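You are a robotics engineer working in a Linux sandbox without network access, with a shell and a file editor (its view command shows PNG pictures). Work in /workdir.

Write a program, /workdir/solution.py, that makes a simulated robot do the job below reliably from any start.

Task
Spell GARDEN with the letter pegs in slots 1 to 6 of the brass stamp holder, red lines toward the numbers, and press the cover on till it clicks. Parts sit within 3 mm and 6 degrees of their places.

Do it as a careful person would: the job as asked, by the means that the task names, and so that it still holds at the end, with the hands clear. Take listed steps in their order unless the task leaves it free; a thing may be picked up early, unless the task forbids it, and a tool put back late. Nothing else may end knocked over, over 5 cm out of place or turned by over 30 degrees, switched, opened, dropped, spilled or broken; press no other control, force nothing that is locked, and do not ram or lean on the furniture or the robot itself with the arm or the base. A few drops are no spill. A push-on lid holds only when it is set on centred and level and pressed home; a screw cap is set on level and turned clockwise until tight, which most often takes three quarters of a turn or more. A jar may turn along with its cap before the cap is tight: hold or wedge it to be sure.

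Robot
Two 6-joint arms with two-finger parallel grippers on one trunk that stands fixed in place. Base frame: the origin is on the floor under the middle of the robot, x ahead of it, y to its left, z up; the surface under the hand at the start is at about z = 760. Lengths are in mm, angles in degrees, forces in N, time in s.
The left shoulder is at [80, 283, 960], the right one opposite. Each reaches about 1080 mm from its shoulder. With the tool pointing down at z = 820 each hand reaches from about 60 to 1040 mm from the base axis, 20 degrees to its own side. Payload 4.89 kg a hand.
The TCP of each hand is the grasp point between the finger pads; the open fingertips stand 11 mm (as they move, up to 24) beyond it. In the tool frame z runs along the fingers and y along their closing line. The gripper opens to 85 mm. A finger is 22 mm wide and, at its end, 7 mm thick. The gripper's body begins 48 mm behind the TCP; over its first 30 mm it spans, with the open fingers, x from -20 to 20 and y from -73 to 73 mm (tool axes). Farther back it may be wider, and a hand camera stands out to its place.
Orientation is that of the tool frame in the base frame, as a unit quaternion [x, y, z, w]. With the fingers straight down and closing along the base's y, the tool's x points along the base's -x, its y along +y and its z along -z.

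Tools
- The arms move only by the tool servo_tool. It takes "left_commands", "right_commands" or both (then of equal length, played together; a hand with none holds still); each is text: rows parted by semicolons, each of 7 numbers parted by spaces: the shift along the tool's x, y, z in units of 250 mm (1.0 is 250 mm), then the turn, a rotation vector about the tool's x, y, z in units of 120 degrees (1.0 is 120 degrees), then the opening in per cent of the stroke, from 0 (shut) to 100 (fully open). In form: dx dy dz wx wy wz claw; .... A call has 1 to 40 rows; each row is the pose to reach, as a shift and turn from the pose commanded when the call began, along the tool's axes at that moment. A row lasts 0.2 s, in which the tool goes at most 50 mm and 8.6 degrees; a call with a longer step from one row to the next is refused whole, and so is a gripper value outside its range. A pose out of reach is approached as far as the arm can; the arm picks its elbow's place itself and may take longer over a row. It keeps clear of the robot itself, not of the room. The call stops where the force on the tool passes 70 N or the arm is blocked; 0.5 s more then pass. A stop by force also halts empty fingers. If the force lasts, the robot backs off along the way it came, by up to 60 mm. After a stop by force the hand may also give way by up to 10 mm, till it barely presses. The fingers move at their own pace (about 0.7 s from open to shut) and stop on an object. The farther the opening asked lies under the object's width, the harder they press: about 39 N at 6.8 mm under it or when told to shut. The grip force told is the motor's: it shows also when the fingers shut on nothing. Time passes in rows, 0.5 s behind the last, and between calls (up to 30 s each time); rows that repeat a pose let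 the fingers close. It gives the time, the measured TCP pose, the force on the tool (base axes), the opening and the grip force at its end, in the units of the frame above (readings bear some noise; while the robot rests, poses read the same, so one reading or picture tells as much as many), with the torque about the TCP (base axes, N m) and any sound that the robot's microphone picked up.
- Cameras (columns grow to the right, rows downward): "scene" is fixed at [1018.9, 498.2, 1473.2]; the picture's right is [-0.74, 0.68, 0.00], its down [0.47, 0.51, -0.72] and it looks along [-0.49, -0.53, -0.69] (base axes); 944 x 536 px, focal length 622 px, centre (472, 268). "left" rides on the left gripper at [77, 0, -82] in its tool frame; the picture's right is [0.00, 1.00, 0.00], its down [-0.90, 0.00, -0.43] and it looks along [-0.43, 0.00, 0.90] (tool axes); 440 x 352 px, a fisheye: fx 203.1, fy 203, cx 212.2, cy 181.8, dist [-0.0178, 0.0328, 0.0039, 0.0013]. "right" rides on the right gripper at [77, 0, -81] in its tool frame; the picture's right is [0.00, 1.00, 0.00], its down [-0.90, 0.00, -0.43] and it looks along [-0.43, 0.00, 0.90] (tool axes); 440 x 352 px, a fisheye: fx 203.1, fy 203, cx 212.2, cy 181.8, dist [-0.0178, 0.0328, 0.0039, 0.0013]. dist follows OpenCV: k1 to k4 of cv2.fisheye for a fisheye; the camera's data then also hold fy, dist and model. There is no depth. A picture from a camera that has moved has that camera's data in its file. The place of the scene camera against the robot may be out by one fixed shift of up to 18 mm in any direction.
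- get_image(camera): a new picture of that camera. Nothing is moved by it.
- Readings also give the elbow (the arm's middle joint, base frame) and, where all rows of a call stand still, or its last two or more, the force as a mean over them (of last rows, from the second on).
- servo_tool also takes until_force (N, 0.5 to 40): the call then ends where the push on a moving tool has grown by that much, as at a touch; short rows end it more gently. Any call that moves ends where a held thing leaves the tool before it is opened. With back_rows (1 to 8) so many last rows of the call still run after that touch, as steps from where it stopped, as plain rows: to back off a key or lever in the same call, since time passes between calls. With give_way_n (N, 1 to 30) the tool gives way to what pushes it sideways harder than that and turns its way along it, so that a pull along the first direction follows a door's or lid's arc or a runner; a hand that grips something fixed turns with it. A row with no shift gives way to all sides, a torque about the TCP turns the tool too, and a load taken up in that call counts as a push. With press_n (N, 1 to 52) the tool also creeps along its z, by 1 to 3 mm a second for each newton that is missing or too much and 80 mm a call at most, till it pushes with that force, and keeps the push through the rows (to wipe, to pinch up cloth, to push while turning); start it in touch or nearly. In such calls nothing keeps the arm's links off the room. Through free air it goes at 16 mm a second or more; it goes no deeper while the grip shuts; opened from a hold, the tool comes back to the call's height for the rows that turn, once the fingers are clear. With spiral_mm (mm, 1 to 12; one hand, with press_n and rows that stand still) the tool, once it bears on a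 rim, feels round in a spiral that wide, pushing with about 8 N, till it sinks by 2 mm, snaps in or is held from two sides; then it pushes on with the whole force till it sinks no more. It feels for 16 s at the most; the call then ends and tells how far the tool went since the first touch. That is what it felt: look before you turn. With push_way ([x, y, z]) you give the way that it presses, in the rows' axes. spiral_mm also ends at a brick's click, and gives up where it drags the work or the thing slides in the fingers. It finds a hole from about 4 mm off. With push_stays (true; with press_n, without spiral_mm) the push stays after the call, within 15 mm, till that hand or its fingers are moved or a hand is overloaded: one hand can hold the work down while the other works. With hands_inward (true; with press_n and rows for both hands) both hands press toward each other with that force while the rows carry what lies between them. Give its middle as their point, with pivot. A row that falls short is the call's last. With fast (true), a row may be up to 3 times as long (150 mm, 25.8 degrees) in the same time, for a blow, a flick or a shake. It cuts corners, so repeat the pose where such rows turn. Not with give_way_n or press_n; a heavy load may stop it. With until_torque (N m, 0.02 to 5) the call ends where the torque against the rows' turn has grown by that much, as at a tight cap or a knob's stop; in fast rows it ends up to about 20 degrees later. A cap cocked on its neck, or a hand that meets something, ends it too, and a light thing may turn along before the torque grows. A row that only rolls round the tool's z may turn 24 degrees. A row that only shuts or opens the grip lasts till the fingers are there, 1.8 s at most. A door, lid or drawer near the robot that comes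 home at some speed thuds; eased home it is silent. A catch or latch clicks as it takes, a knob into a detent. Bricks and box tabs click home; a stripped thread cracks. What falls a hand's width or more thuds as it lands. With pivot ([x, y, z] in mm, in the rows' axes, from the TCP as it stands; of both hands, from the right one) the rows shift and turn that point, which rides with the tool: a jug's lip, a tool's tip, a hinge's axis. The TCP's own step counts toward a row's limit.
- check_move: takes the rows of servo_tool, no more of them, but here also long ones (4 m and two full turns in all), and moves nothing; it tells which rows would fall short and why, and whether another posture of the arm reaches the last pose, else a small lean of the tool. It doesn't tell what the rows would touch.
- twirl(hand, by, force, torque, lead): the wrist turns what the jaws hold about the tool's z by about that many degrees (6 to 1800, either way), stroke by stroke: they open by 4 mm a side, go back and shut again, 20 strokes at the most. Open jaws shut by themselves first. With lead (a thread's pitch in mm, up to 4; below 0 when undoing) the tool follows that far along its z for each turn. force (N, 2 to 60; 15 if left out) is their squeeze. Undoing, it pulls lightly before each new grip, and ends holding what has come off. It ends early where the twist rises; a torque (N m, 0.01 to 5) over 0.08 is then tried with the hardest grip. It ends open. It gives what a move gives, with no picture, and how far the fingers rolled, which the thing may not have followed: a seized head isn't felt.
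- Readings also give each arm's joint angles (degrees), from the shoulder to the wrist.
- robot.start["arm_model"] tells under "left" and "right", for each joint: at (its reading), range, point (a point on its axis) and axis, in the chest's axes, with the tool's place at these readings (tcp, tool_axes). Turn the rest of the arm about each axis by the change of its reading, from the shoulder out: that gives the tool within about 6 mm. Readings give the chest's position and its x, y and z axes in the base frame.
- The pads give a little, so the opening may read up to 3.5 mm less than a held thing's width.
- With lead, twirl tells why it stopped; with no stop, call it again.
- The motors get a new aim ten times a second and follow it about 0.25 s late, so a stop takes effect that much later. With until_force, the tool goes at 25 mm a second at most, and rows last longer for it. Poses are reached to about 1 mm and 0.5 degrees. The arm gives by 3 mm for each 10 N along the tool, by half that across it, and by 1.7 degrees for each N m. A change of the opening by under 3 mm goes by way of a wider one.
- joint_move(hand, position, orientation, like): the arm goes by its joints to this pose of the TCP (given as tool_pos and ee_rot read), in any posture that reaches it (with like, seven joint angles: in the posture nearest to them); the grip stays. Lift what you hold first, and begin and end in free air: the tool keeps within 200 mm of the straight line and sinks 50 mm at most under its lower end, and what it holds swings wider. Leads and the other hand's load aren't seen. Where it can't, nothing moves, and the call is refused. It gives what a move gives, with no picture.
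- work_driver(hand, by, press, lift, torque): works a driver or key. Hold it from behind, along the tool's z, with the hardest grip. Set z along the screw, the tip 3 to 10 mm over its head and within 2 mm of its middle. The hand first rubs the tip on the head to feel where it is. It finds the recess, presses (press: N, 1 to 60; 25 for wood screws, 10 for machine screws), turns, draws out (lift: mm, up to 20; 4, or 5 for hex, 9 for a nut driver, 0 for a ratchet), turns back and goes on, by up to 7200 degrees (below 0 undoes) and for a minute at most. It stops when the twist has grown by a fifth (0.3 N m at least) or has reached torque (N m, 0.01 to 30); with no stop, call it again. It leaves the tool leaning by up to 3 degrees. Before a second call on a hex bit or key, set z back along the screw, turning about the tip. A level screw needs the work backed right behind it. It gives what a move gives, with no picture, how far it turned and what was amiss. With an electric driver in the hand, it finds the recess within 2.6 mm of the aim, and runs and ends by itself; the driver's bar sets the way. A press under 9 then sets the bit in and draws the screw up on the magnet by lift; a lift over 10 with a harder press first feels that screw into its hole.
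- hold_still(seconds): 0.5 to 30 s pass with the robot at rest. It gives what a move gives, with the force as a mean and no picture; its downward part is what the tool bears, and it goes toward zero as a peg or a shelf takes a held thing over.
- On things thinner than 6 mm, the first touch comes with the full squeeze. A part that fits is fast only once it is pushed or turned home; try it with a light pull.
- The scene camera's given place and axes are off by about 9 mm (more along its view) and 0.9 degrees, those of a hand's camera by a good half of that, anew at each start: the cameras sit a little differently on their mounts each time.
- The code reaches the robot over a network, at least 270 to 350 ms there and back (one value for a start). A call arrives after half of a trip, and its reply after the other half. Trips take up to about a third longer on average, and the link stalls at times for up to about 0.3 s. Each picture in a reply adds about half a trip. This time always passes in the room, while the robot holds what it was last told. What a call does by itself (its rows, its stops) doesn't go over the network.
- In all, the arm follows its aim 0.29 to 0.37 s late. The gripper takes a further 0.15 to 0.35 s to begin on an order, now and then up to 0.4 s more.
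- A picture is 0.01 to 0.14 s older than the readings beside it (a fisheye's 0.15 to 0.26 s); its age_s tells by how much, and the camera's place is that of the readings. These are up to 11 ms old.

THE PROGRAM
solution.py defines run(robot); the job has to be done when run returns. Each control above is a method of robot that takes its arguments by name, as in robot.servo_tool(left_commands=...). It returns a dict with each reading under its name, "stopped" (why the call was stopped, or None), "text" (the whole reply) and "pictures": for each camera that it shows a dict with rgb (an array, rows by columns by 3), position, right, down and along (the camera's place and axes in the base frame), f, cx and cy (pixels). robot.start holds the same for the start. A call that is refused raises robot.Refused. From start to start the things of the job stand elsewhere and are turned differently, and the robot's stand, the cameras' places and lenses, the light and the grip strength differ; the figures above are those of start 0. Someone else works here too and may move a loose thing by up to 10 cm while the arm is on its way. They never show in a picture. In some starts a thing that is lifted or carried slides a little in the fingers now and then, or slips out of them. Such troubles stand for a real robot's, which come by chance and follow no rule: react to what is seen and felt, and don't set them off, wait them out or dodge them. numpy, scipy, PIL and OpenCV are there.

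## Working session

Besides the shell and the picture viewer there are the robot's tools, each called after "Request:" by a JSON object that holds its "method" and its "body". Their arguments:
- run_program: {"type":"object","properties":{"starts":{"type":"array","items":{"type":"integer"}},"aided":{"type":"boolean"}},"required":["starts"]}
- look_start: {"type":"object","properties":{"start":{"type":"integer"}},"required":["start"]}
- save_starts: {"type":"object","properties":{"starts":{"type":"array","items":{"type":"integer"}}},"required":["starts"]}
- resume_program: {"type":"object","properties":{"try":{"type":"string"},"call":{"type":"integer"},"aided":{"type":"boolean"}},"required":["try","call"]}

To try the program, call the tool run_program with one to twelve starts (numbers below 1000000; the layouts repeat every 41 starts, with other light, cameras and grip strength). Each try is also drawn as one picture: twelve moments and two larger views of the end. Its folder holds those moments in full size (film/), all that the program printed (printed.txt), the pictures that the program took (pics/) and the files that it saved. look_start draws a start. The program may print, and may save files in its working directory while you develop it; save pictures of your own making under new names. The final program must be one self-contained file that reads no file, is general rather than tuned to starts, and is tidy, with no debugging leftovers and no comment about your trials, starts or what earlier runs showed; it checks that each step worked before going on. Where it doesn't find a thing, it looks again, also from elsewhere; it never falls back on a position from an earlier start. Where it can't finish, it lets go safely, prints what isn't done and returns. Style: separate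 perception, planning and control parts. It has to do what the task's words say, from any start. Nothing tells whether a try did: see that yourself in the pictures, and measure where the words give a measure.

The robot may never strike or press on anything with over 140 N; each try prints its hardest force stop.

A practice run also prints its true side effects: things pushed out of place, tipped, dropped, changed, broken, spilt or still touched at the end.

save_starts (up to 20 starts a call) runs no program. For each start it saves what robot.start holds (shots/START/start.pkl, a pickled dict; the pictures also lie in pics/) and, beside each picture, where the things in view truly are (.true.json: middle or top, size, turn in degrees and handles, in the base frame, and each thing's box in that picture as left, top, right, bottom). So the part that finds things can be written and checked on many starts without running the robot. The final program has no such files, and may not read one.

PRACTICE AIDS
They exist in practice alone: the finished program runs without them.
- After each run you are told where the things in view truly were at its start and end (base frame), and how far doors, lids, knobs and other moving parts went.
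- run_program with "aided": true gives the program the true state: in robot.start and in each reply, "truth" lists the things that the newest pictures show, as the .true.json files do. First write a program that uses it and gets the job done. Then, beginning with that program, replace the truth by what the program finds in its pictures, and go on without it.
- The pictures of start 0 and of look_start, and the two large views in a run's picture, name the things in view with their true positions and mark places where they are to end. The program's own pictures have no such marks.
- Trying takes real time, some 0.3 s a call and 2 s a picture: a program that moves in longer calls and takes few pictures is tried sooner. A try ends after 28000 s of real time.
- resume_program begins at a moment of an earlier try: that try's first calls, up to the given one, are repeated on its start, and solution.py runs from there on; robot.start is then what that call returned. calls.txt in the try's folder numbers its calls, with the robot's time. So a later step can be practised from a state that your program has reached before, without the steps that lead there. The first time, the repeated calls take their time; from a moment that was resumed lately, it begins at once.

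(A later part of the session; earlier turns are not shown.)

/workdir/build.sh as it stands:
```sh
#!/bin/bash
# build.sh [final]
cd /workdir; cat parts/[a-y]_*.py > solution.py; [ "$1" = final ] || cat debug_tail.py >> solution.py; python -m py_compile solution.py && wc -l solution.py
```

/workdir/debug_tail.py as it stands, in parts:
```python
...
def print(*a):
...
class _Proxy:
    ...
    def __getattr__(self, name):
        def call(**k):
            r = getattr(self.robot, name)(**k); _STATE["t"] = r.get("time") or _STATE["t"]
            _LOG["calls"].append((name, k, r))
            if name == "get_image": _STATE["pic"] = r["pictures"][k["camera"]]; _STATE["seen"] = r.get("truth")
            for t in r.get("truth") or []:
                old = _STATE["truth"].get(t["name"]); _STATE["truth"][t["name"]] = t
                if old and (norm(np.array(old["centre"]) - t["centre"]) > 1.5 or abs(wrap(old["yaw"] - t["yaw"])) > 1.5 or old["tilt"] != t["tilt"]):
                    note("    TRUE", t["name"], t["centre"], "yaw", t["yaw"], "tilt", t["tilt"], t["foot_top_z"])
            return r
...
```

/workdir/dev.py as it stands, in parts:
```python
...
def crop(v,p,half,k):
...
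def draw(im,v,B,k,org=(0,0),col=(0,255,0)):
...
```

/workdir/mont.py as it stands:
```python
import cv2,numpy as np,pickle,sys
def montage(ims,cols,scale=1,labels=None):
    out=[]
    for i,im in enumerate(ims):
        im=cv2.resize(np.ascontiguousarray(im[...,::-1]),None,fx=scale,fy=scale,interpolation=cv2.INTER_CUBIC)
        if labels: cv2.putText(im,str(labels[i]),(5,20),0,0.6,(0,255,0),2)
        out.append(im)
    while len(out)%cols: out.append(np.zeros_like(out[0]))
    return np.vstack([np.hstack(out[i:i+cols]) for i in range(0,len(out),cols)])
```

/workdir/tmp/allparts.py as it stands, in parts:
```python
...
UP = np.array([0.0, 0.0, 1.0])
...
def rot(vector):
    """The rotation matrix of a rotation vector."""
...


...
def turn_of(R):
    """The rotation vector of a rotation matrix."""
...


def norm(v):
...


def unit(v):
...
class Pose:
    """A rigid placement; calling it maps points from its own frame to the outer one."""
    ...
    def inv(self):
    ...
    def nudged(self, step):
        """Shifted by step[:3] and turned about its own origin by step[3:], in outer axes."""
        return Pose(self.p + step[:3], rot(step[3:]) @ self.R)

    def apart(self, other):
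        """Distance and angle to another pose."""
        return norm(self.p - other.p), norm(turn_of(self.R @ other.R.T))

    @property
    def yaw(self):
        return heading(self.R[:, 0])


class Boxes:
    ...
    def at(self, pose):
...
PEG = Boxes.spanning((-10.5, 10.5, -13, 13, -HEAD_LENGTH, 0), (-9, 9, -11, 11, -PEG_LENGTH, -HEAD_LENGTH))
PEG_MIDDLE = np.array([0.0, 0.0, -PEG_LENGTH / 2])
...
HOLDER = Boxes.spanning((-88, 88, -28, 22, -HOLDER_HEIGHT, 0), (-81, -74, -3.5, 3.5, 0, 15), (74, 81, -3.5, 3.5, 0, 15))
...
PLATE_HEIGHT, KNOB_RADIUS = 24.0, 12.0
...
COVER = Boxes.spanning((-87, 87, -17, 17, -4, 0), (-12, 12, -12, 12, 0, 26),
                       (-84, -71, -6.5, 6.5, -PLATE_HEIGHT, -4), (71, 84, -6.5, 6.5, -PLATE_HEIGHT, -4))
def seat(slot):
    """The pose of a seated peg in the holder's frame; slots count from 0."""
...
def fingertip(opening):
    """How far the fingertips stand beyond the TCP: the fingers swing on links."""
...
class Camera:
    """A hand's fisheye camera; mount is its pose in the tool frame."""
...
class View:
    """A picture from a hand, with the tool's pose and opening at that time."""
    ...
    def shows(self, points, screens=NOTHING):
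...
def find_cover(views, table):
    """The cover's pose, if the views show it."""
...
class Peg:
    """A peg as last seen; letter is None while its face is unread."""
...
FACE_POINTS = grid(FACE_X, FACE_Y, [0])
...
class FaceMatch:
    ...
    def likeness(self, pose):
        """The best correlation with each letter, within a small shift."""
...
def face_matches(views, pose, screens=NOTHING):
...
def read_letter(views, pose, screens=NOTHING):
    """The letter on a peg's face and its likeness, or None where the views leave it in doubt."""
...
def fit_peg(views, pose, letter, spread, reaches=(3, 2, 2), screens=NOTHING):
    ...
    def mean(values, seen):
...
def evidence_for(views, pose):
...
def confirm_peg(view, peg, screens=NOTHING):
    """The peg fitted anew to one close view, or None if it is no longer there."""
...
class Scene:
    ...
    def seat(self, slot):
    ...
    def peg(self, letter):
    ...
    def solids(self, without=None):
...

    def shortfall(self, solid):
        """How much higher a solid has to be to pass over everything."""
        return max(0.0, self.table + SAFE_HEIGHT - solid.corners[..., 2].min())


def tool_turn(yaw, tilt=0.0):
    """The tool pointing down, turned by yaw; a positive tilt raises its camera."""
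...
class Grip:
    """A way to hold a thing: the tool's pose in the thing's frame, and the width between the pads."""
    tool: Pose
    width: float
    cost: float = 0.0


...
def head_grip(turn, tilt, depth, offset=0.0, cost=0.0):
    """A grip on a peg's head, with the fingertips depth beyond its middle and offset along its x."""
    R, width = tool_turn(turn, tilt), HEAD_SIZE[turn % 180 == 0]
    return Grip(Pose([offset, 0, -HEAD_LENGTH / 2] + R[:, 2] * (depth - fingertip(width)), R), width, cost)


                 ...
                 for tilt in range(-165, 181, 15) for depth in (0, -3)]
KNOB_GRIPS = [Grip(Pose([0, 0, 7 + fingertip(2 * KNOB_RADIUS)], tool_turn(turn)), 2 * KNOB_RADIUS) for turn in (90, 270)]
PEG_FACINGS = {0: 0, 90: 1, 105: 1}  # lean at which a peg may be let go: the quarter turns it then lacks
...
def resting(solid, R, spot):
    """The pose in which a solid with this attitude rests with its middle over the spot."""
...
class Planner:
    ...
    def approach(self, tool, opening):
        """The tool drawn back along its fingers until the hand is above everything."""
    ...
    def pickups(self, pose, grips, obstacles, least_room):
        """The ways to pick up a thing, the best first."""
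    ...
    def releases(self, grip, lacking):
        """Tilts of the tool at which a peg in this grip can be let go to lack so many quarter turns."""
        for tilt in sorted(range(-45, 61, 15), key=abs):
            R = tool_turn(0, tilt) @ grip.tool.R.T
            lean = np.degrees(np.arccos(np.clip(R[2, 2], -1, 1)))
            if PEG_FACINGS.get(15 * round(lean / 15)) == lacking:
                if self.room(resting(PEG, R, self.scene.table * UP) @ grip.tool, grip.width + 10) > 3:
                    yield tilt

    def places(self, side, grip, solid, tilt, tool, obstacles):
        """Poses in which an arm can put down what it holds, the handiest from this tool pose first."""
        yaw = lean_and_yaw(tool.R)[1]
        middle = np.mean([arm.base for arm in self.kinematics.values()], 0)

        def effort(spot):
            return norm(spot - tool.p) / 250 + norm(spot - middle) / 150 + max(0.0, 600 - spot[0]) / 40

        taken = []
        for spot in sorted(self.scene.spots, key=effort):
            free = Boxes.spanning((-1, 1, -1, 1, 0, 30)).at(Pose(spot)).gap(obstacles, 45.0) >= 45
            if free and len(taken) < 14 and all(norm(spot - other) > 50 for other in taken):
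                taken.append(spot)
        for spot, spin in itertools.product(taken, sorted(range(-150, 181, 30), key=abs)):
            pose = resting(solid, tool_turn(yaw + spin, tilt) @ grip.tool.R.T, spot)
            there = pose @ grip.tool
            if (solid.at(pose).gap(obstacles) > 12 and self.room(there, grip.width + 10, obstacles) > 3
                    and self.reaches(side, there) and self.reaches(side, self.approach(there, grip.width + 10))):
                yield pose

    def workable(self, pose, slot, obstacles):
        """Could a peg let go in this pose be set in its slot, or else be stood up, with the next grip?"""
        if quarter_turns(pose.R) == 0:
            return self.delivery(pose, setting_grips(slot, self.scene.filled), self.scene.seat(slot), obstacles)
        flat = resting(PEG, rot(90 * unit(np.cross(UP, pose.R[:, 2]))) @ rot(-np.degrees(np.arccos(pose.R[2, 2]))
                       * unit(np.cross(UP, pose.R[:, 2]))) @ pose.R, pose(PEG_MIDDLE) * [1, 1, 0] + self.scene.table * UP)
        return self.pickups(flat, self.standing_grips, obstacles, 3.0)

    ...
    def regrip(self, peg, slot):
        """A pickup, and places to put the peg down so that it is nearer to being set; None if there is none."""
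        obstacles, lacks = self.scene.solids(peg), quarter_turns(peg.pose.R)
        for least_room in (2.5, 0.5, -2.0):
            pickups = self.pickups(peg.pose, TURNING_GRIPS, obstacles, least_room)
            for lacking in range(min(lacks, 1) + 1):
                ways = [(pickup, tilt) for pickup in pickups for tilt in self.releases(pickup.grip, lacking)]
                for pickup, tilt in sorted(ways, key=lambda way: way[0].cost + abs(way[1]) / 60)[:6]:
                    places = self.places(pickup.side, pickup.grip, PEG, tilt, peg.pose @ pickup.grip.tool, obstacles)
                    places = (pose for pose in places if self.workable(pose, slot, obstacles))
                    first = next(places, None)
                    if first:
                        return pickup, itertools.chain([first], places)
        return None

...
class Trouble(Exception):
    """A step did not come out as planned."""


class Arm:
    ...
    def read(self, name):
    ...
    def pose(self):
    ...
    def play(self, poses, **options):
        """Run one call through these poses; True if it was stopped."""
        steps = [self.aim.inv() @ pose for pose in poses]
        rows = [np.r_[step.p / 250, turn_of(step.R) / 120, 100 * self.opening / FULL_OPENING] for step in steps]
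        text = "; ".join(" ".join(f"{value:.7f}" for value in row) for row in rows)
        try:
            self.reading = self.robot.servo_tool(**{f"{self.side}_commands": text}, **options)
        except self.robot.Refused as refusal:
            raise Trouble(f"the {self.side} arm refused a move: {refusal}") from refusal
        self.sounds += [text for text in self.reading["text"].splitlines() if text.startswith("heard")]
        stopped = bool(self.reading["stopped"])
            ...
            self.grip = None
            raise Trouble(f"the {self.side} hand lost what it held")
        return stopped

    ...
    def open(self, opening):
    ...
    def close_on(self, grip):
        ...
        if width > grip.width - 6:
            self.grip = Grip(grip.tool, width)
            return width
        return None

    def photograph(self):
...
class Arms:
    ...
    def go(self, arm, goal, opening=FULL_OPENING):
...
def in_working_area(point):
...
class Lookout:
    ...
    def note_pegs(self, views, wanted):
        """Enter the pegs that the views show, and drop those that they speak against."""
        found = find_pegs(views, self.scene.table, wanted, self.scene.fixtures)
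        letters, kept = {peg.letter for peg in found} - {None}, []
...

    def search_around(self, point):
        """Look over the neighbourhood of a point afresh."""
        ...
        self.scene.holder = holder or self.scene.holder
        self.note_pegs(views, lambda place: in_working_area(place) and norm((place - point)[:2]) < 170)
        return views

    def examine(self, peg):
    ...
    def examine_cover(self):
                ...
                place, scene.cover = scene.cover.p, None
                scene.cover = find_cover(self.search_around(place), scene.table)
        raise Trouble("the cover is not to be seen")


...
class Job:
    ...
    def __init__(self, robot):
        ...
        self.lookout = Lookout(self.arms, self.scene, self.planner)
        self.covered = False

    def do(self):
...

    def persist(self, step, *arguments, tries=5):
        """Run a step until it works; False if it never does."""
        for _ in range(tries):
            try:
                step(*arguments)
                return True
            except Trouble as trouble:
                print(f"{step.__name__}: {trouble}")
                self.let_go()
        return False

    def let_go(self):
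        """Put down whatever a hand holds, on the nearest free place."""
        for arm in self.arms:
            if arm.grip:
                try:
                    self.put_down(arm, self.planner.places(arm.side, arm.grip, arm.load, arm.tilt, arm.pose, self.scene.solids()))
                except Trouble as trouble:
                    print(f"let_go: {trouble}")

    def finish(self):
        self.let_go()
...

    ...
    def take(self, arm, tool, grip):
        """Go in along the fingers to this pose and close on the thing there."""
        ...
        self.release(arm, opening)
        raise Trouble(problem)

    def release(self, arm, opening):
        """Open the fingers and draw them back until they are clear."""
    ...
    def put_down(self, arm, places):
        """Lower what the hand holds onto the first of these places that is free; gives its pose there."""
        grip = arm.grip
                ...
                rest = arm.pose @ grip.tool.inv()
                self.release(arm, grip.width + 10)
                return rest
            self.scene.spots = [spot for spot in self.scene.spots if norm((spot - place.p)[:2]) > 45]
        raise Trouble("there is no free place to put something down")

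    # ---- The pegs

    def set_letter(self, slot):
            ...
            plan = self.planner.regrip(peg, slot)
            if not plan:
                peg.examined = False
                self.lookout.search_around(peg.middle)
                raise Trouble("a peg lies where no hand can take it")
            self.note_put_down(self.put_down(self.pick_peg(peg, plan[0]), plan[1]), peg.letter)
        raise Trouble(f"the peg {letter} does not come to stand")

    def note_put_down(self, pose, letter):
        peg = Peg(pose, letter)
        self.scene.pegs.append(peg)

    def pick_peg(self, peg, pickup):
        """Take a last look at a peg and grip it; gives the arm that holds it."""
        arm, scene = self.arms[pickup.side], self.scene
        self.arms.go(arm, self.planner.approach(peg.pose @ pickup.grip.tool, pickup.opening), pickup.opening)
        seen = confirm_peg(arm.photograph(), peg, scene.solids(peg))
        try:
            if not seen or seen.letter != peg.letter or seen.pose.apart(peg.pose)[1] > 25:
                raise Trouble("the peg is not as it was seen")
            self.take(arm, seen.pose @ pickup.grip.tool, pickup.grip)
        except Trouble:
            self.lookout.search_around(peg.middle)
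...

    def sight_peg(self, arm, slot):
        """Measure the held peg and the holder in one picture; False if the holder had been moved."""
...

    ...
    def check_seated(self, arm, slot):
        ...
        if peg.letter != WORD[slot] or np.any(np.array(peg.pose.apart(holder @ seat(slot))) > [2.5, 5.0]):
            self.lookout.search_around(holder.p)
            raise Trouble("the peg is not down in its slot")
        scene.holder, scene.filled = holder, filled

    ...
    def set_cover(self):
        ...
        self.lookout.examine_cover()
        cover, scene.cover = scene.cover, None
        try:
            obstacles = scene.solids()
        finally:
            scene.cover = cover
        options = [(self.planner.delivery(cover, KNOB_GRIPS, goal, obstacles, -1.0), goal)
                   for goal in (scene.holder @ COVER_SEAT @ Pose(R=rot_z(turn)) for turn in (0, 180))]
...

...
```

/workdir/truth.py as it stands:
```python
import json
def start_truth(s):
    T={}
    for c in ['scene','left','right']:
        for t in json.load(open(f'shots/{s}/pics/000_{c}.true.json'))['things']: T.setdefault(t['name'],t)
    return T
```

```bash
cd /workdir && cat > ed.py <<'E'
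def sub(f,a,b,n=1):
    f=f if '/' in f or f.endswith('.py') else __import__('glob').glob(f'/workdir/parts/{f}_*.py')[0]
    s=open(f).read(); assert s.count(a)==n,(f,s.count(a),a); open(f,'w').write(s.replace(a,b))
def between(f,a,b,new):
    f=f if '/' in f or f.endswith('.py') else __import__('glob').glob(f'/workdir/parts/{f}_*.py')[0]
    s=open(f).read(); assert s.count(a)==1,(f,s.count(a),a); i=s.index(a); j=s.index(b,i+len(a)) if b else len(s); open(f,'w').write(s[:i]+new+s[j:])
E
python - <<'E'
from ed import *
between('f','    @property\n    def fixtures','    def shortfall','''    def solids(self, *without):
        """All things on the table but the given ones."""
        solid = sum((PEG.at(seat(slot)) for slot in self.filled), HOLDER).at(self.holder)
        if self.cover and self.cover not in without:
            solid += COVER.at(self.cover)
        return sum((peg.solid for peg in self.pegs if peg not in without), solid)

''')
sub('f','''    tool: Pose
    width: float
    cost: float = 0.0
''','''    solid: Boxes
    tool: Pose
    width: float
    cost: float = 0.0
''')
sub('f','return Grip(Pose([offset','return Grip(PEG, Pose([offset')
sub('f','KNOB_GRIPS = [Grip(Pose([0, 0, 7 + fingertip(2 * KNOB_RADIUS)], tool_turn(turn)), 2 * KNOB_RADIUS) for turn in (90, 270)]','''KNOB_GRIPS = [Grip(COVER, Pose([0, 0, 7 + fingertip(2 * KNOB_RADIUS)], tool_turn(turn)), 2 * KNOB_RADIUS)
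              for turn in (90, 270)]''')
sub('f','resting(PEG, R, self.scene.table * UP) @ grip.tool','resting(grip.solid, R, self.scene.table * UP) @ grip.tool')
sub('f','def places(self, side, grip, solid, tilt, tool, obstacles):','def places(self, side, grip, tilt, tool, obstacles):')
sub('f','pose = resting(solid, tool_turn','pose = resting(grip.solid, tool_turn')
sub('f','if (solid.at(pose).gap','if (grip.solid.at(pose).gap')
sub('f','pickup.grip, PEG, tilt,','pickup.grip, tilt,')
between('f','        flat = resting(PEG, rot(90','        return self.pickups(flat','''        axis = unit(np.cross(UP, pose.R[:, 2]))
        flat = resting(PEG, rot(axis * np.degrees(np.arcsin(pose.R[2, 2]))) @ pose.R,
                       np.r_[pose(PEG_MIDDLE)[:2], self.scene.table])
''')
sub('f','''    def workable(''','''    def refuges(self, side, grip, tool):
        """Poses in which to put down something that can't be brought to its goal."""
        tilt = next(itertools.chain(self.releases(grip, 0), self.releases(grip, 1)), 0)
        return self.places(side, grip, tilt, tool, self.scene.solids())

    def workable(''')
sub('g','''    """A step did not come out as planned."""
''','''    """A step did not come out as planned; place is where things may lie otherwise than known."""

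    def __init__(self, message, place=None):
        super().__init__(message)
        self.place = place
''')
sub('g','lost what it held")','lost what it held", self.pose.p)')
sub('g','Grip(grip.tool, width)','Grip(grip.solid, grip.tool, width)')
sub('h','self.scene.fixtures)','self.scene.solids(*self.scene.pegs))')
between('h','    def persist(','    def finish(','''    def persist(self, step, *arguments, tries=5):
        """Run a step until it works, tidying up after each failure; False if it never does."""
        for _ in range(tries):
            try:
                self.tidy_up()
                step(*arguments)
                return True
            except Trouble as trouble:
                print(f"{step.__name__}: {trouble}")
                self.doubted += [] if trouble.place is None else [trouble.place]
        return False

    def tidy_up(self):
        """Put down whatever a hand still holds, and look where things may have changed."""
        for arm in self.arms:
            if arm.grip:
                self.put_down(arm, self.planner.refuges(arm.side, arm.grip, arm.pose))
        while self.doubted:
            self.lookout.search_around(self.doubted.pop())

''')
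sub('h','self.covered = False\n','self.covered, self.letter_in_hand, self.doubted = False, None, []\n')
sub('h','        self.let_go()\n        for arm','        self.doubted.clear()\n        for arm')
sub('h','''        raise Trouble(problem)
''','''        raise Trouble(problem, tool.p)
''')
sub('h','is free; gives its pose there."""','is free."""')
sub('h','''                self.release(arm, grip.width + 10)
                return rest
''','''                self.release(arm, grip.width + 10)
                if grip.solid is COVER:
                    self.scene.cover = rest
                else:
                    self.scene.pegs.append(Peg(rest, self.letter_in_hand))
                return
''')
between('h','            if not plan:','    def sight_peg','''            if not plan:
                raise Trouble("a peg lies where no hand can take it", peg.middle)
            self.put_down(self.pick_peg(peg, plan[0]), plan[1])
        raise Trouble(f"the peg {letter} does not come to stand")

    def pick_peg(self, peg, pickup):
        """Take a last look at a peg and grip it; gives the arm that holds it."""
        arm, scene = self.arms[pickup.side], self.scene
        self.arms.go(arm, self.planner.approach(peg.pose @ pickup.grip.tool, pickup.opening), pickup.opening)
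        seen = confirm_peg(arm.photograph(), peg, scene.solids(peg))
        if not seen:
            raise Trouble("the peg is not where it was", peg.middle)
        scene.pegs[scene.pegs.index(peg)] = seen
        if seen.letter != peg.letter or seen.pose.apart(peg.pose)[1] > 25:
            raise Trouble("the peg is not as it was read")
        self.take(arm, seen.pose @ pickup.grip.tool, pickup.grip)
        scene.pegs.remove(seen)
        arm.grip.tool, self.letter_in_hand = seen.pose.inv() @ arm.pose, seen.letter
        return arm

''')
sub('h','''            self.lookout.search_around(holder.p)
            raise Trouble("the peg is not down in its slot")''','''            raise Trouble("the peg is not down in its slot", holder.p)''')
sub('h','''        cover, scene.cover = scene.cover, None
        try:
            obstacles = scene.solids()
        finally:
            scene.cover = cover
''','''        cover, obstacles = scene.cover, scene.solids(scene.cover)
''')
sub('h','''        self.note_pegs(views, lambda place: in_working_area(place) and norm((place - point)[:2]) < 170)
        return views
''','''        self.scene.cover = self.scene.cover or find_cover(views, self.scene.table)
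        self.note_pegs(views, lambda place: in_working_area(place) and norm((place - point)[:2]) < 170)
''')
sub('h','scene.cover = find_cover(self.search_around(place), scene.table)','self.search_around(place)')
E
./build.sh; wc -l parts/*
```

```text
1875 solution.py
  148 parts/a_geometry.py
   63 parts/b_shapes.py
  272 parts/c_views.py
  150 parts/d_holder.py
  304 parts/e_pegs.py
  293 parts/f_planning.py
   99 parts/g_control.py
  465 parts/h_job.py
 1794 total
```

Request:
{"method": "run_program", "body": {"starts": [1,22], "aided": true}}

```text
start 1: the program crashed; ended at 10 s after 4 calls; force stops 0; side effects: none; picture: runs/010_start1/film.png
truly, at the start (base frame, mm): stamp holder middle [626.0, 8.0, 777.0], turned 173.0 degrees; letter g peg middle [587.0, 297.0, 786.0], turned 111.0 degrees; letter a peg middle [548.0, 264.0, 786.0], turned -88.0 degrees; letter r peg middle [537.0, -250.0, 786.0], turned -9.0 degrees; letter d peg middle [551.0, 146.0, 786.0], turned 0.0 degrees; letter e peg middle [677.0, 303.0, 786.0], turned 103.0 degrees; letter n peg middle [725.0, -266.0, 786.0], turned -143.0 degrees; clear cover middle [597.0, -353.0, 789.0], turned 156.0 degrees; letter t peg middle [621.0, 234.0, 786.0], turned -1.0 degrees; first letter board middle [628.0, 203.0, 764.0], turned -85.0 degrees; letter s peg middle [686.0, 205.0, 786.0], turned 180.0 degrees; letter b peg middle [575.0, -240.0, 786.0], turned 93.0 degrees; second letter board middle [630.0, -240.0, 764.0], turned -90.0 degrees; square acrylic block middle [802.0, -172.0, 770.0], turned -77.0 degrees; long lettering stamp middle [802.0, -172.0, 764.0], turned 103.0 degrees; ink pad lid middle [864.0, -278.0, 766.0], turned -4.0 degrees
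truly, at the end (base frame, mm): stamp holder middle [626.0, 8.0, 777.0], turned 173.0 degrees; letter g peg middle [587.0, 297.0, 786.0], turned 111.0 degrees; letter a peg middle [548.0, 264.0, 786.0], turned -88.0 degrees; letter r peg middle [537.0, -250.0, 786.0], turned -9.0 degrees; letter d peg middle [551.0, 146.0, 786.0], turned 0.0 degrees; letter e peg middle [677.0, 303.0, 786.0], turned 103.0 degrees; letter n peg middle [725.0, -266.0, 786.0], turned -143.0 degrees; clear cover middle [597.0, -353.0, 789.0], turned 156.0 degrees; letter b peg middle [575.0, -240.0, 786.0], turned 93.0 degrees; letter t peg middle [621.0, 234.0, 786.0], turned -1.0 degrees; white tag middle [790.0, -610.0, 760.0], turned -96.0 degrees; second letter board middle [630.0, -240.0, 764.0], turned -90.0 degrees; first letter board middle [628.0, 203.0, 764.0], turned -85.0 degrees; letter s peg middle [686.0, 205.0, 786.0], turned 180.0 degrees
Not done: G is not in slot 1; A is not in slot 2; R is not in slot 3; D is not in slot 4; E is not in slot 5; N is not in slot 6; the cover is not on
Traceback (most recent call last):
  File "solution.py", line 1871, in run
    try: _run(_Proxy(robot))
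         ~~~~^^^^^^^^^^^^^^^
  File "solution.py", line 1792, in run
    job.do()
    ~~~~~~^^
  File "solution.py", line 1553, in do
    if not self.persist(self.lookout.first_survey, tries=2):
           ~~~~~~~~~~~~^^^^^^^^^^^^^^^^^^^^^^^^^^^^^^^^^^^^
  File "solution.py", line 1568, in persist
    step(*arguments)
    ~~~~^^^^^^^^^^^^
  File "solution.py", line 1447, in first_survey
    self.calibrate(arm)
    ~~~~~~~~~~~~~~^^^^^
  File "solution.py", line 1821, in g
    try: r = f(*a, **k)
             ~^^^^^^^^^
  File "solution.py", line 1430, in calibrate
    self.find_holder(arm)
    ~~~~~~~~~~~~~~~~^^^^^
  File "solution.py", line 1821, in g
    try: r = f(*a, **k)
             ~^^^^^^^^^
  File "solution.py", line 1409, in find_holder
    for view in self.overviews(arm, around + STATIONS[arm.side] + OTHER_STATIONS[arm.side]):
                ~~~~~~~~~~~~~~^^^^^^^^^^^^^^^^^^^^^^^^^^^^^^^^^^^^^^^^^^^^^^^^^^^^^^^^^^^^^
  File "solution.py", line 1403, in overviews
    yield from self.look(arm, np.array([x, y, self.scene.table]), [(OVERVIEW, 0, 0)])
               ~~~~~~~~~^^^^^^^^^^^^^^^^^^^^^^^^^^^^^^^^^^^^^^^^^^^^^^^^^^^^^^^^^^^^^
  File "solution.py", line 1397, in look
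    views.append(arm.photograph())
                 ~~~~~~~~~~~~~~^^
  File "solution.py", line 1836, in _photograph
    v = _photo(self); v.n = len(_LOG["views"]); job = _STATE["job"]; pic = _STATE["pic"]
  File "solution.py", line 1328, in photograph
    picture = self.robot.get_image(camera=self.side)["pictures"][self.side]
              ~~~~~~~~~~~~~~~~~~~~^^^^^^^^^^^^^^^^^^
  File "solution.py", line 1861, in call
    if old and (norm(np.array(old["centre"]) - t["centre"]) > 1.5 or abs(wrap(old["yaw"] - t["yaw"])) > 1.5 or old["tilt"] != t["tilt"]):
                                                                              ~~~^^^^^^^
KeyError: 'yaw'

start 22: the program crashed; ended at 11 s after 4 calls; force stops 0; side effects: none; picture: runs/010_start22/film.png
truly, at the start (base frame, mm): stamp holder middle [675.0, -81.0, 777.0], turned 137.0 degrees; letter g peg middle [645.0, 277.0, 786.0], turned -84.0 degrees; letter a peg middle [821.0, 232.0, 773.0], turned -169.0 degrees; letter r peg middle [605.0, -340.0, 786.0], turned 90.0 degrees; letter d peg middle [541.0, 110.0, 773.0], turned 93.0 degrees; letter e peg middle [707.0, 105.0, 786.0], turned 56.0 degrees; letter n peg middle [534.0, -193.0, 770.0], turned 174.0 degrees; clear cover middle [730.0, -309.0, 793.0], turned -85.0 degrees; letter t peg middle [680.0, 231.0, 786.0], turned -6.0 degrees; letter s peg middle [743.0, 197.0, 786.0], turned 175.0 degrees; first letter board middle [685.0, 199.0, 764.0], turned -90.0 degrees; letter b peg middle [625.0, -290.0, 786.0], turned 93.0 degrees; second letter board middle [680.0, -290.0, 764.0], turned -90.0 degrees
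truly, at the end (base frame, mm): stamp holder middle [675.0, -81.0, 777.0], turned 137.0 degrees; letter g peg middle [645.0, 277.0, 786.0], turned -84.0 degrees; letter a peg middle [821.0, 232.0, 773.0], turned -169.0 degrees; letter r peg middle [605.0, -340.0, 786.0], turned 90.0 degrees; letter d peg middle [541.0, 110.0, 773.0], turned 93.0 degrees; letter e peg middle [707.0, 105.0, 786.0], turned 56.0 degrees; letter n peg middle [534.0, -193.0, 770.0], turned 174.0 degrees; clear cover middle [730.0, -309.0, 793.0], turned -85.0 degrees; letter b peg middle [625.0, -290.0, 786.0], turned 93.0 degrees; second letter board middle [680.0, -290.0, 764.0], turned -90.0 degrees; letter t peg middle [680.0, 231.0, 786.0], turned -6.0 degrees; white tag middle [840.0, -660.0, 760.0], turned -96.0 degrees; first letter board middle [685.0, 199.0, 764.0], turned -90.0 degrees
Not done: G is not in slot 1; A is not in slot 2; R is not in slot 3; D is not in slot 4; E is not in slot 5; N is not in slot 6; the cover is not on
Traceback (most recent call last):
  File "solution.py", line 1871, in run
    try: _run(_Proxy(robot))
         ~~~~^^^^^^^^^^^^^^^
  File "solution.py", line 1792, in run
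    job.do()
    ~~~~~~^^
  File "solution.py", line 1553, in do
    if not self.persist(self.lookout.first_survey, tries=2):
           ~~~~~~~~~~~~^^^^^^^^^^^^^^^^^^^^^^^^^^^^^^^^^^^^
  File "solution.py", line 1568, in persist
    step(*arguments)
    ~~~~^^^^^^^^^^^^
  File "solution.py", line 1447, in first_survey
    self.calibrate(arm)
    ~~~~~~~~~~~~~~^^^^^
  File "solution.py", line 1821, in g
    try: r = f(*a, **k)
             ~^^^^^^^^^
  File "solution.py", line 1430, in calibrate
    self.find_holder(arm)
    ~~~~~~~~~~~~~~~~^^^^^
  File "solution.py", line 1821, in g
    try: r = f(*a, **k)
             ~^^^^^^^^^
  File "solution.py", line 1409, in find_holder
    for view in self.overviews(arm, around + STATIONS[arm.side] + OTHER_STATIONS[arm.side]):
                ~~~~~~~~~~~~~~^^^^^^^^^^^^^^^^^^^^^^^^^^^^^^^^^^^^^^^^^^^^^^^^^^^^^^^^^^^^^
  File "solution.py", line 1403, in overviews
    yield from self.look(arm, np.array([x, y, self.scene.table]), [(OVERVIEW, 0, 0)])
               ~~~~~~~~~^^^^^^^^^^^^^^^^^^^^^^^^^^^^^^^^^^^^^^^^^^^^^^^^^^^^^^^^^^^^^
  File "solution.py", line 1397, in look
    views.append(arm.photograph())
                 ~~~~~~~~~~~~~~^^
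  File "solution.py", line 1836, in _photograph
    v = _photo(self); v.n = len(_LOG["views"]); job = _STATE["job"]; pic = _STATE["pic"]
  File "solution.py", line 1328, in photograph
    picture = self.robot.get_image(camera=self.side)["pictures"][self.side]
              ~~~~~~~~~~~~~~~~~~~~^^^^^^^^^^^^^^^^^^
  File "solution.py", line 1861, in call
    if old and (norm(np.array(old["centre"]) - t["centre"]) > 1.5 or abs(wrap(old["yaw"] - t["yaw"])) > 1.5 or old["tilt"] != t["tilt"]):
                                                                              ~~~^^^^^^^
KeyError: 'yaw'
```

```bash
cd /workdir && python - <<'E'
from ed import *
sub('debug_tail.py','''            for t in r.get("truth") or []:
''','''            for t in r.get("truth") or []:
                t = {"yaw": 0, "tilt": 0, "foot_top_z": 0, "centre": [0, 0, 0], **t}
''')
E
./build.sh
```

```text
1876 solution.py
```

Request:
{"method": "run_program", "body": {"starts": [1,22], "aided": true}}

```text
start 1: the program ran to its end; ended at 618 s after 262 calls; force stops 0; side effects: none; picture: runs/011_start1/film.png
truly, at the start (base frame, mm): stamp holder middle [626.0, 8.0, 777.0], turned 173.0 degrees; letter g peg middle [587.0, 297.0, 786.0], turned 111.0 degrees; letter a peg middle [548.0, 264.0, 786.0], turned -88.0 degrees; letter r peg middle [537.0, -250.0, 786.0], turned -9.0 degrees; letter d peg middle [551.0, 146.0, 786.0], turned 0.0 degrees; letter e peg middle [677.0, 303.0, 786.0], turned 103.0 degrees; letter n peg middle [725.0, -266.0, 786.0], turned -143.0 degrees; clear cover middle [597.0, -353.0, 789.0], turned 156.0 degrees; letter t peg middle [621.0, 234.0, 786.0], turned -1.0 degrees; first letter board middle [628.0, 203.0, 764.0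], turned -85.0 degrees; letter s peg middle [686.0, 205.0, 786.0], turned 180.0 degrees; letter b peg middle [575.0, -240.0, 786.0], turned 93.0 degrees; second letter board middle [630.0, -240.0, 764.0], turned -90.0 degrees; square acrylic block middle [802.0, -172.0, 770.0], turned -77.0 degrees; long lettering stamp middle [802.0, -172.0, 764.0], turned 103.0 degrees; ink pad lid middle [864.0, -278.0, 766.0], turned -4.0 degrees
truly, at the end (base frame, mm): stamp holder middle [626.0, 9.0, 777.0], turned 174.0 degrees; letter g peg middle [681.0, 0.0, 779.0], turned 174.0 degrees; letter a peg middle [659.0, 2.0, 779.0], turned 173.0 degrees; letter r peg middle [637.0, 5.0, 779.0], turned 174.0 degrees; letter d peg middle [615.0, 7.0, 779.0], turned 174.0 degrees; letter e peg middle [593.0, 9.0, 779.0], turned 173.0 degrees; letter n peg middle [571.0, 12.0, 779.0], turned 173.0 degrees; clear cover middle [626.0, 6.0, 805.0], turned 174.0 degrees; letter b peg middle [575.0, -240.0, 786.0], turned 93.0 degrees; white tag middle [790.0, -610.0, 760.0], turned -96.0 degrees; letter t peg middle [621.0, 234.0, 786.0], turned -1.0 degrees; second letter board middle [630.0, -240.0, 764.0], turned -90.0 degrees; first letter board middle [628.0, 203.0, 764.0], turned -85.0 degrees; letter s peg middle [686.0, 205.0, 786.0], turned 180.0 degrees; heat tool switch middle [910.0, -621.0, 820.0], slid to 0.0 (shut 0.0, open 12.0)
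truly, parts that move: heat tool switch slides from 0 (shut) to 12 (open) mm: 0 at the start, 0 to 0 on the way, 0 at the end
set_letter: the peg sits badly in the fingers
set_letter: the peg is not where it was
set_letter: the peg sits badly in the fingers
set_letter: the peg sits badly in the fingers
set_letter: the peg sits badly in the fingers
set_letter: the peg sits badly in the fingers
set_letter: the peg sits badly in the fingers
set_letter: the peg sits badly in the fingers
set_letter: the peg sits badly in the fingers
GARDEN is set and the cover has clicked on.

start 22: the program ran to its end; ended at 1333 s after 531 calls; force stops 0; side effects: none; picture: runs/011_start22/film.png
truly, at the start (base frame, mm): stamp holder middle [675.0, -81.0, 777.0], turned 137.0 degrees; letter g peg middle [645.0, 277.0, 786.0], turned -84.0 degrees; letter a peg middle [821.0, 232.0, 773.0], turned -169.0 degrees; letter r peg middle [605.0, -340.0, 786.0], turned 90.0 degrees; letter d peg middle [541.0, 110.0, 773.0], turned 93.0 degrees; letter e peg middle [707.0, 105.0, 786.0], turned 56.0 degrees; letter n peg middle [534.0, -193.0, 770.0], turned 174.0 degrees; clear cover middle [730.0, -309.0, 793.0], turned -85.0 degrees; letter t peg middle [680.0, 231.0, 786.0], turned -6.0 degrees; letter s peg middle [743.0, 197.0, 786.0], turned 175.0 degrees; first letter board middle [685.0, 199.0, 764.0], turned -90.0 degrees; letter b peg middle [625.0, -290.0, 786.0], turned 93.0 degrees; second letter board middle [680.0, -290.0, 764.0], turned -90.0 degrees
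truly, at the end (base frame, mm): stamp holder middle [675.0, -81.0, 777.0], turned 137.0 degrees; letter g peg middle [600.0, -119.0, 778.0], turned 137.0 degrees; letter a peg middle [697.0, -106.0, 779.0], turned 137.0 degrees; letter r peg middle [680.0, -90.0, 779.0], turned 137.0 degrees; letter d peg middle [665.0, -75.0, 779.0], turned 137.0 degrees; letter e peg middle [648.0, -61.0, 779.0], turned 137.0 degrees; letter n peg middle [632.0, -45.0, 779.0], turned 137.0 degrees; clear cover middle [730.0, -309.0, 793.0], turned -85.0 degrees; letter b peg middle [625.0, -290.0, 786.0], turned 93.0 degrees; second letter board middle [680.0, -290.0, 764.0], turned -90.0 degrees; letter t peg middle [680.0, 231.0, 786.0], turned -6.0 degrees; white tag middle [840.0, -660.0, 760.0], turned -96.0 degrees; first letter board middle [685.0, 199.0, 764.0], turned -90.0 degrees
set_letter: the peg sits badly in the fingers
set_letter: the peg sits badly in the fingers
set_letter: the peg sits badly in the fingers
set_letter: the peg sits badly in the fingers
set_letter: the peg sits badly in the fingers
set_letter: the peg sits badly in the fingers
set_letter: the peg sits badly in the fingers
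set_letter: the peg sits badly in the fingers
set_letter: the peg sits badly in the fingers
set_letter: the left hand lost what it held
set_letter: the peg sits badly in the fingers
set_letter: the peg sits badly in the fingers
set_letter: the peg sits badly in the fingers
set_letter: the peg sits badly in the fingers
set_letter: the peg sits badly in the fingers
set_letter: the peg sits badly in the fingers
set_letter: the peg sits badly in the fingers
set_letter: the peg sits badly in the fingers
set_letter: the peg sits badly in the fingers
set_letter: the peg sits badly in the fingers
set_letter: the peg sits badly in the fingers
set_letter: the peg sits badly in the fingers
set_letter: the left hand lost what it held
set_letter: the peg sits badly in the fingers
set_letter: the peg sits badly in the fingers
set_letter: the peg sits badly in the fingers
set_letter: the peg sits badly in the fingers
set_letter: the peg sits badly in the fingers
set_letter: the peg sits badly in the fingers
set_letter: the peg sits badly in the fingers
Not done: G is not in slot 1; the cover is not on
```

```bash
cd /workdir && cut -c1-230 runs/011_start1/notes.txt | head -120
```

```text
   0.0  > calibrate [left]
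   0.0   > find_holder [left]
   5.7    view0 left find_holder/overviews/look [672.2  40.4 924.1]
   5.7     < letters_seated {} cpu 0.0
   5.7     < letters_seated {} cpu 0.0
   5.7    < find_holder <[629.33   5.68 780.  ] yaw 173.7 z[0. 0. 1.]> cpu 0.3
   8.3   view1 left first_survey/calibrate/look [644.1   6.  903.8]
  11.6   view2 left first_survey/calibrate/look [688.9   6.3 834.6]
  15.6   view3 left first_survey/calibrate/look [616.8   6.9 881.8]
  20.7   view4 left first_survey/calibrate/look [635.1 -28.4 843. ]
  29.0   view5 left first_survey/calibrate/look [634.4  40.4 843.1]
  29.0   < calibrate [<[626.21   5.04 779.89] yaw 174.0 z[0. 0. 1.]> 0.92] cpu 0.1
  35.0  view6 left first_survey/overviews/look [813.9  59.  919.9]
  37.8  view7 left first_survey/overviews/look [623.3  61.4 919.1]
  40.8  view8 left first_survey/overviews/look [622.3 250.8 917.1]
  43.6  view9 left first_survey/overviews/look [812.6 249.7 917.5]
  46.6  view10 left first_survey/overviews/look [811.9 439.2 920.8]
  49.4  view11 left first_survey/overviews/look [621.1 439.8 916.1]
  49.4  > calibrate [right]
  56.2   view12 right first_survey/calibrate/look [642.3   3.8 903.2]
  59.5   view13 right first_survey/calibrate/look [684.1   3.4 834. ]
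  63.6   view14 right first_survey/calibrate/look [611.7   3.7 881.4]
  68.7   view15 right first_survey/calibrate/look [628.7 -27.2 843.4]
  77.0   view16 right first_survey/calibrate/look [634.3  37.3 843.2]
  77.0   < calibrate [<[626.17   5.24 780.13] yaw 173.4 z[0. 0. 1.]> 0.85] cpu 0.1
  83.2  view17 right first_survey/overviews/look [ 801.2 -129.3  929.7]
  86.0  view18 right first_survey/overviews/look [ 611.7 -132.6  929.3]
  88.9  view19 right first_survey/overviews/look [ 609.7 -339.9  927.4]
  91.7  view20 right first_survey/overviews/look [ 805.6 -341.9  928.3]
  91.7  < find_cover <[ 597.47 -353.33  786.15] yaw 155.8 z[ 0.05 -0.02  1.  ]> cpu 2.8
  91.7  < find_pegs [Peg(A mid [547.21 263.68 786.64] yaw -87.3 z[0. 0. 1.] like 0.95 ev 0.80)
            Peg(S mid [686.39 204.71 787.24] yaw 179.6 z[0. 0. 1.] like 0.94 ev 0.66)
            Peg(E mid [676.2  302.45 786.9 ] yaw 101.9 z[0. 0. 1.] like 0.91 ev 0.78)
            Peg(G mid [586.57 297.37 787.08] yaw 110.0 z[0. 0. 1.] like 0.93 ev 0.94)
            Peg(R mid [ 536.99 -249.73  786.27] yaw -7.6 z[0. 0. 1.] like 0.98 ev 1.80)
            Peg(None mid [550.15 145.53 786.92] yaw -3.1 z[0. 0. 1.] like 0.91 ev 0.69)
            Peg(T mid [620.65 234.68 786.38] yaw -1.7 z[0. 0. 1.] like 0.89 ev 0.33)
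            Peg(N mid [ 725.12 -265.79  786.3 ] yaw -143.3 z[0. 0. 1.] like 0.98 ev 1.67)
            Peg(B mid [ 574.88 -239.65  786.31] yaw 92.3 z[0. 0. 1.] like 0.96 ev 1.07)] cpu 3.0
  91.7  > set_letter [0]
  91.7   > candidate [G]
  91.7   < candidate Peg(G mid [586.57 297.37 787.08] yaw 110.0 z[0. 0. 1.] like 0.93 ev 0.94) cpu 0.0
  91.7   > pick_peg [Peg(G mid [586.57 297.37 787.08] yaw 110.0 z[0. 0. 1.] like 0.93 ev 0.94)
            Pickup(left w26 open 38 cost 3.2 <[ 0.    0.   13.01] yaw -0.0 z[ 0.  0. -1.]>)]
 105.7    view21 left persist/set_letter/pick_peg [586.5 297.8 843.6]
 105.7    < confirm_peg Peg(G mid [587.28 297.53 786.66] yaw 111.4 z[0. 0. 1.] like 0.97 ev 1.51) cpu 0.1
 105.7    > take [left <[587.28 297.53 818.16] yaw 111.4 z[ 0.  0. -1.]>]
 109.1       . left 9 {'until_force': 4} [586.2 298.5 817.5] err [-1.08  0.97 -0.66] F [0.9, -0.1, -0.6] M [0.02, -0.03, 0.04] w 38.0 0.1 []
 110.7       . left 1 {} [586.2 298.5 817.5] err [-1.08  0.97 -0.66] F [-0.3, 0.9, 0.2] M [-0.03, -0.01, 0.0] w 26.1 22.9 []
 110.7   < pick_peg left cpu 0.2
 110.7   > insert [left 0]
 115.2        TRUE letter g peg [681.0, -1.0, 837.0] yaw 172.0 tilt 0 [819.0, 856.0]
 115.2    view22 left set_letter/insert/sight_peg [679.6  -0.9 868.5]
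 115.2    < find_held_peg None cpu 0.1
 115.2  PRINT set_letter: the peg sits badly in the fingers
 115.2  > put_down [left]
 118.7       TRUE letter g peg [602.0, -80.0, 840.0] yaw 172.0 tilt 0 [822.0, 859.0]
 123.7       TRUE letter g peg [600.0, -82.0, 779.0] yaw 172.0 tilt 0 [760.0, 797.0]
 123.7     . left 21 {'until_force': 3} [598.6 -81.7 809.3] err [-0.01 -1.26  4.79] F [0.0, -0.2, 1.1] M [0.02, -0.02, -0.02] w 26.1 22.3 ['stopped in row 21 (left hand): the force on the tool changed by as much as was asked; the 
 125.3     . left 1 {} [598.2 -80.9 809.3] err [-0.41 -0.46  0.  ] F [0.3, -0.6, 0.3] M [0.0, 0.0, 0.01] w 36.2 0.1 []
 127.1  > set_letter [0]
 127.1   > candidate [G]
 127.1   < candidate Peg(G mid [599.93 -81.26 778.45] yaw 173.2 z[0. 0. 1.] like 0.00 ev 0.00) cpu 0.0
 127.1   > pick_peg [Peg(G mid [599.93 -81.26 778.45] yaw 173.2 z[0. 0. 1.] like 0.00 ev 0.00)
            Pickup(right w26 open 38 cost 2.2 <[ 0.    0.   13.01] yaw -0.0 z[ 0.  0. -1.]>)]
 136.3        TRUE letter g peg [650.0, -61.0, 778.0] yaw 174.0 tilt 0 [760.0, 797.0]
 136.3    view23 right persist/set_letter/pick_peg [600.3 -80.  843.3]
 136.3    < confirm_peg None cpu 0.1
 136.3  PRINT set_letter: the peg is not where it was
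 136.3  > search_around [[599.93 -81.26 778.45]]
 139.5   view24 right search_around/overviews/look [ 590.4 -140.6  927.4]
 142.0   view25 right search_around/overviews/look [710.1 -79.4 927. ]
 144.4   view26 right search_around/overviews/look [585.8 -21.1 927.1]
 144.4    < letters_seated {} cpu 0.0
 144.4    < letters_seated {} cpu 0.0
 144.4   < find_holder <[624.59   3.64 780.13] yaw 173.3 z[0. 0. 1.]> cpu 0.3
 144.4   < find_pegs [Peg(G mid [650.04 -60.4  779.3 ] yaw 174.3 z[0. 0. 1.] like 0.97 ev 2.02)
            Peg(B mid [ 575.15 -239.94  785.98] yaw 94.3 z[0. 0. 1.] like 0.97 ev 1.32)] cpu 0.4
 144.4  > set_letter [0]
 144.4   > candidate [G]
 144.4   < candidate Peg(G mid [650.04 -60.4  779.3 ] yaw 174.3 z[0. 0. 1.] like 0.97 ev 2.02) cpu 0.0
 144.4   > pick_peg [Peg(G mid [650.04 -60.4  779.3 ] yaw 174.3 z[0. 0. 1.] like 0.97 ev 2.02)
            Pickup(right w26 open 38 cost 2.4 <[ 0.    0.   13.01] yaw -0.0 z[ 0.  0. -1.]>)]
 148.1    view27 right persist/set_letter/pick_peg [652.3 -58.1 841.4]
 148.1    < confirm_peg Peg(G mid [650.53 -60.92 778.82] yaw 174.2 z[0. 0. 1.] like 0.98 ev 2.12) cpu 0.1
 148.1    > take [right <[650.53 -60.92 810.33] yaw 174.2 z[ 0.  0. -1.]>]
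 151.9       . right 11 {'until_force': 4} [653.4 -59.9 810.9] err [2.87 1.02 0.57] F [-0.3, -0.2, 0.5] M [0.0, -0.03, 0.02] w 38.3 0.0 []
 153.7         TRUE letter g peg [650.0, -59.0, 779.0] yaw 174.0 tilt 0 [760.0, 797.0]
 153.7       . right 1 {} [653.4 -59.8 811.1] err [2.87 1.12 0.77] F [0.7, -0.2, 0.5] M [-0.01, 0.0, 0.02] w 25.6 22.7 []
 153.7   < pick_peg right cpu 0.1
 153.7   > insert [right 0]
 157.2        TRUE letter g peg [682.0, -1.0, 838.0] yaw 173.0 tilt 0 [819.0, 857.0]
 157.2    view28 right set_letter/insert/sight_peg [684.8  -1.3 870.6]
 157.2    < find_held_peg <[682.23  -1.22 856.87] yaw 173.9 z[-0.   -0.01  1.  ]> cpu 0.1
 157.2    < track_holder <[626.08   5.12 780.13] yaw 173.4 z[0. 0. 1.]> cpu 0.0
 160.9        TRUE letter g peg [683.0, 0.0, 803.0] yaw 173.0 tilt 0 [784.0, 821.0]
 160.9      . right 10 {'until_force': 4} [686.   -0.1 835.2] err [2.69 1.04 0.34] F [0.1, 0.7, -1.1] M [0.02, -0.01, -0.03] w 25.6 23.0 []
 160.9    view29 right set_letter/insert/sight_peg [686.   -0.1 835.2]
 160.9    < find_held_peg <[683.39  -0.09 821.5 ] yaw 173.6 z[-0.04  0.    1.  ]> cpu 0.1
 160.9    < track_holder <[626.36   5.06 780.13] yaw 173.5 z[0. 0. 1.]> cpu 0.0
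 165.3        TRUE letter g peg [681.0, -1.0, 780.0] yaw 173.0 tilt 3 [761.0, 799.0]
 165.3      . right 13 {'until_force': 8} [685.7  -1.4 812. ] err [ 1.58 -0.18  4.28] F [-3.0, -0.3, 1.5] M [-0.01, 0.03, 0.11] w 25.6 22.6 ['stopped in row 13 (right hand): the force on the tool changed by as much as was asked; t
 167.4        TRUE letter g peg [681.0, -1.0, 779.0] yaw 173.0 tilt 0 [761.0, 798.0]
 167.4      . right 1 {} [687.2  -1.2 811.7] err [ 3.08  0.02 -0.3 ] F [0.5, -1.0, -0.1] M [-0.03, -0.01, -0.03] w 34.1 0.1 []
 169.2    > check_seated [right 0]
 169.2     view30 right set_letter/insert/check_seated [687.6   0.3 845.1]
 169.2     < track_holder <[625.91   4.91 780.13] yaw 173.4 z[0. 0. 1.]> cpu 0.0
 169.2  > set_letter [1]
 169.2   > candidate [A]
 169.2   < candidate Peg(A mid [547.21 263.68 786.64] yaw -87.3 z[0. 0. 1.] like 0.95 ev 0.80) cpu 0.0
 169.2   > pick_peg [Peg(A mid [547.21 263.68 786.64] yaw -87.3 z[0. 0. 1.] like 0.95 ev 0.80)
            Pickup(left w26 open 38 cost 1.8 <[ 2.    0.   13.01] yaw -0.0 z[ 0.  0. -1.]>)]
 179.0    view31 left persist/set_letter/pick_peg [548.2 259.7 842.6]
 179.0    < confirm_peg Peg(A mid [547.4  264.41 786.05] yaw -86.7 z[0. 0. 1.] like 0.97 ev 1.48) cpu 0.1
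 179.0    > take [left <[547.51 262.41 817.56] yaw -86.7 z[ 0.  0. -1.]>]
 182.3       . left 9 {'until_force': 4} [548.5 263.1 815.7] err [ 0.99  0.69 -1.86] F [-0.2, 0.0, -0.7] M [0.0, 0.06, -0.01] w 37.9 0.1 []
 183.9       . left 1 {} [548.5 263.  815.8] err [ 0.99  0.59 -1.76] F [0.4, 0.3, 0.3] M [0.0, -0.04, -0.01] w 26.3 23.0 []
 183.9   < pick_peg left cpu 0.2
 183.9   > insert [left 1]
 189.1        TRUE letter a peg [661.0, -1.0, 838.0] yaw 174.0 tilt 0 [820.0, 857.0]
```

```bash
cd /workdir && cat >> dev.py <<'E'
def load(run):
    L=pickle.load(open(f'/workdir/runs/{run}/log.pkl','rb')); V=[]; cams={}
    for n,l in enumerate(L['views']):
        key=(l['side'],l['mount'][0].tobytes())
        if key not in cams: cams[key]=Camera(L['start']['pictures'][l['side']],Pose(L['start'][l['side']+'_tool_pos'],Rotation.from_quat(L['start'][l['side']+'_ee_rot']).as_matrix())); cams[key].mount=Pose(*l['mount'])
        v=View(l['pic']['rgb'],cams[key],Pose(*l['pose']),l['width']); v.n=n; v.tag=l['tag']; v.side=l['side']; v.t=l['t']; v.filled=l['filled']
        v.truth={t['name']:t for t in l['truth'] or []}; v.holder=l['holder'] and Pose(*l['holder']); v.grip=l['grip'] and Pose(*l['grip']); V.append(v)
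    return V
def held_letter(v):
    p=(v.tool@v.grip.inv())(PEG_MIDDLE); c=[(norm(p-t['centre']),k[7].upper(),t) for k,t in v.truth.items() if 'peg' in k]
    return min(c,key=lambda c:c[0]) if c else (99,None,None)
E
cat > t17.py <<'E'
from dev import *
ims=[];lab=[]
for run in ['011_start1','011_start22']:
    V=[v for v in load(run) if 'sight_peg' in v.tag]
    for v in V[::3][:12]:
        e=v.tool@v.grip.inv(); d,L,t=held_letter(v)
        p=fit_peg([v],e,L,[1.5,.7,.5,.7,1.5,1]); m=face_matches([v],p)
        r=e.inv()@p
        print(run,v.n,L,'%.1f'%d,r.p,turn_of(r.R),read_letter([v],p),'ev %.2f %.2f'%(evidence_for([v],p),evidence_for([v],e)),v.shows(p(FACE_POINTS)).mean().round(2),m and m[0].likeness(p))
        im,org=crop(v,e(PEG_MIDDLE*.5),45,3); im2=im.copy(); draw(im2,v,PEG.at(p),3,org); ims.append(im if len(ims)%2 else im2); lab.append(v.n)
cv2.imwrite('tmp/a.png',montage(ims,6,1,lab))
E
python t17.py
```

```text
Traceback (most recent call last):
  File "/workdir/t17.py", line 4, in <module>
    V=[v for v in load(run) if 'sight_peg' in v.tag]
                  ~~~~^^^^^
  File "/workdir/dev.py", line 43, in load
    L=pickle.load(open(f'/workdir/runs/{run}/log.pkl','rb')); V=[]; cams={}
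                  ~~~~^^^^^^^^^^^^^^^^^^^^^^^^^^^^^^^^^^^^^
FileNotFoundError: [Errno 2] No such file or directory: '/workdir/runs/011_start1/log.pkl'
```

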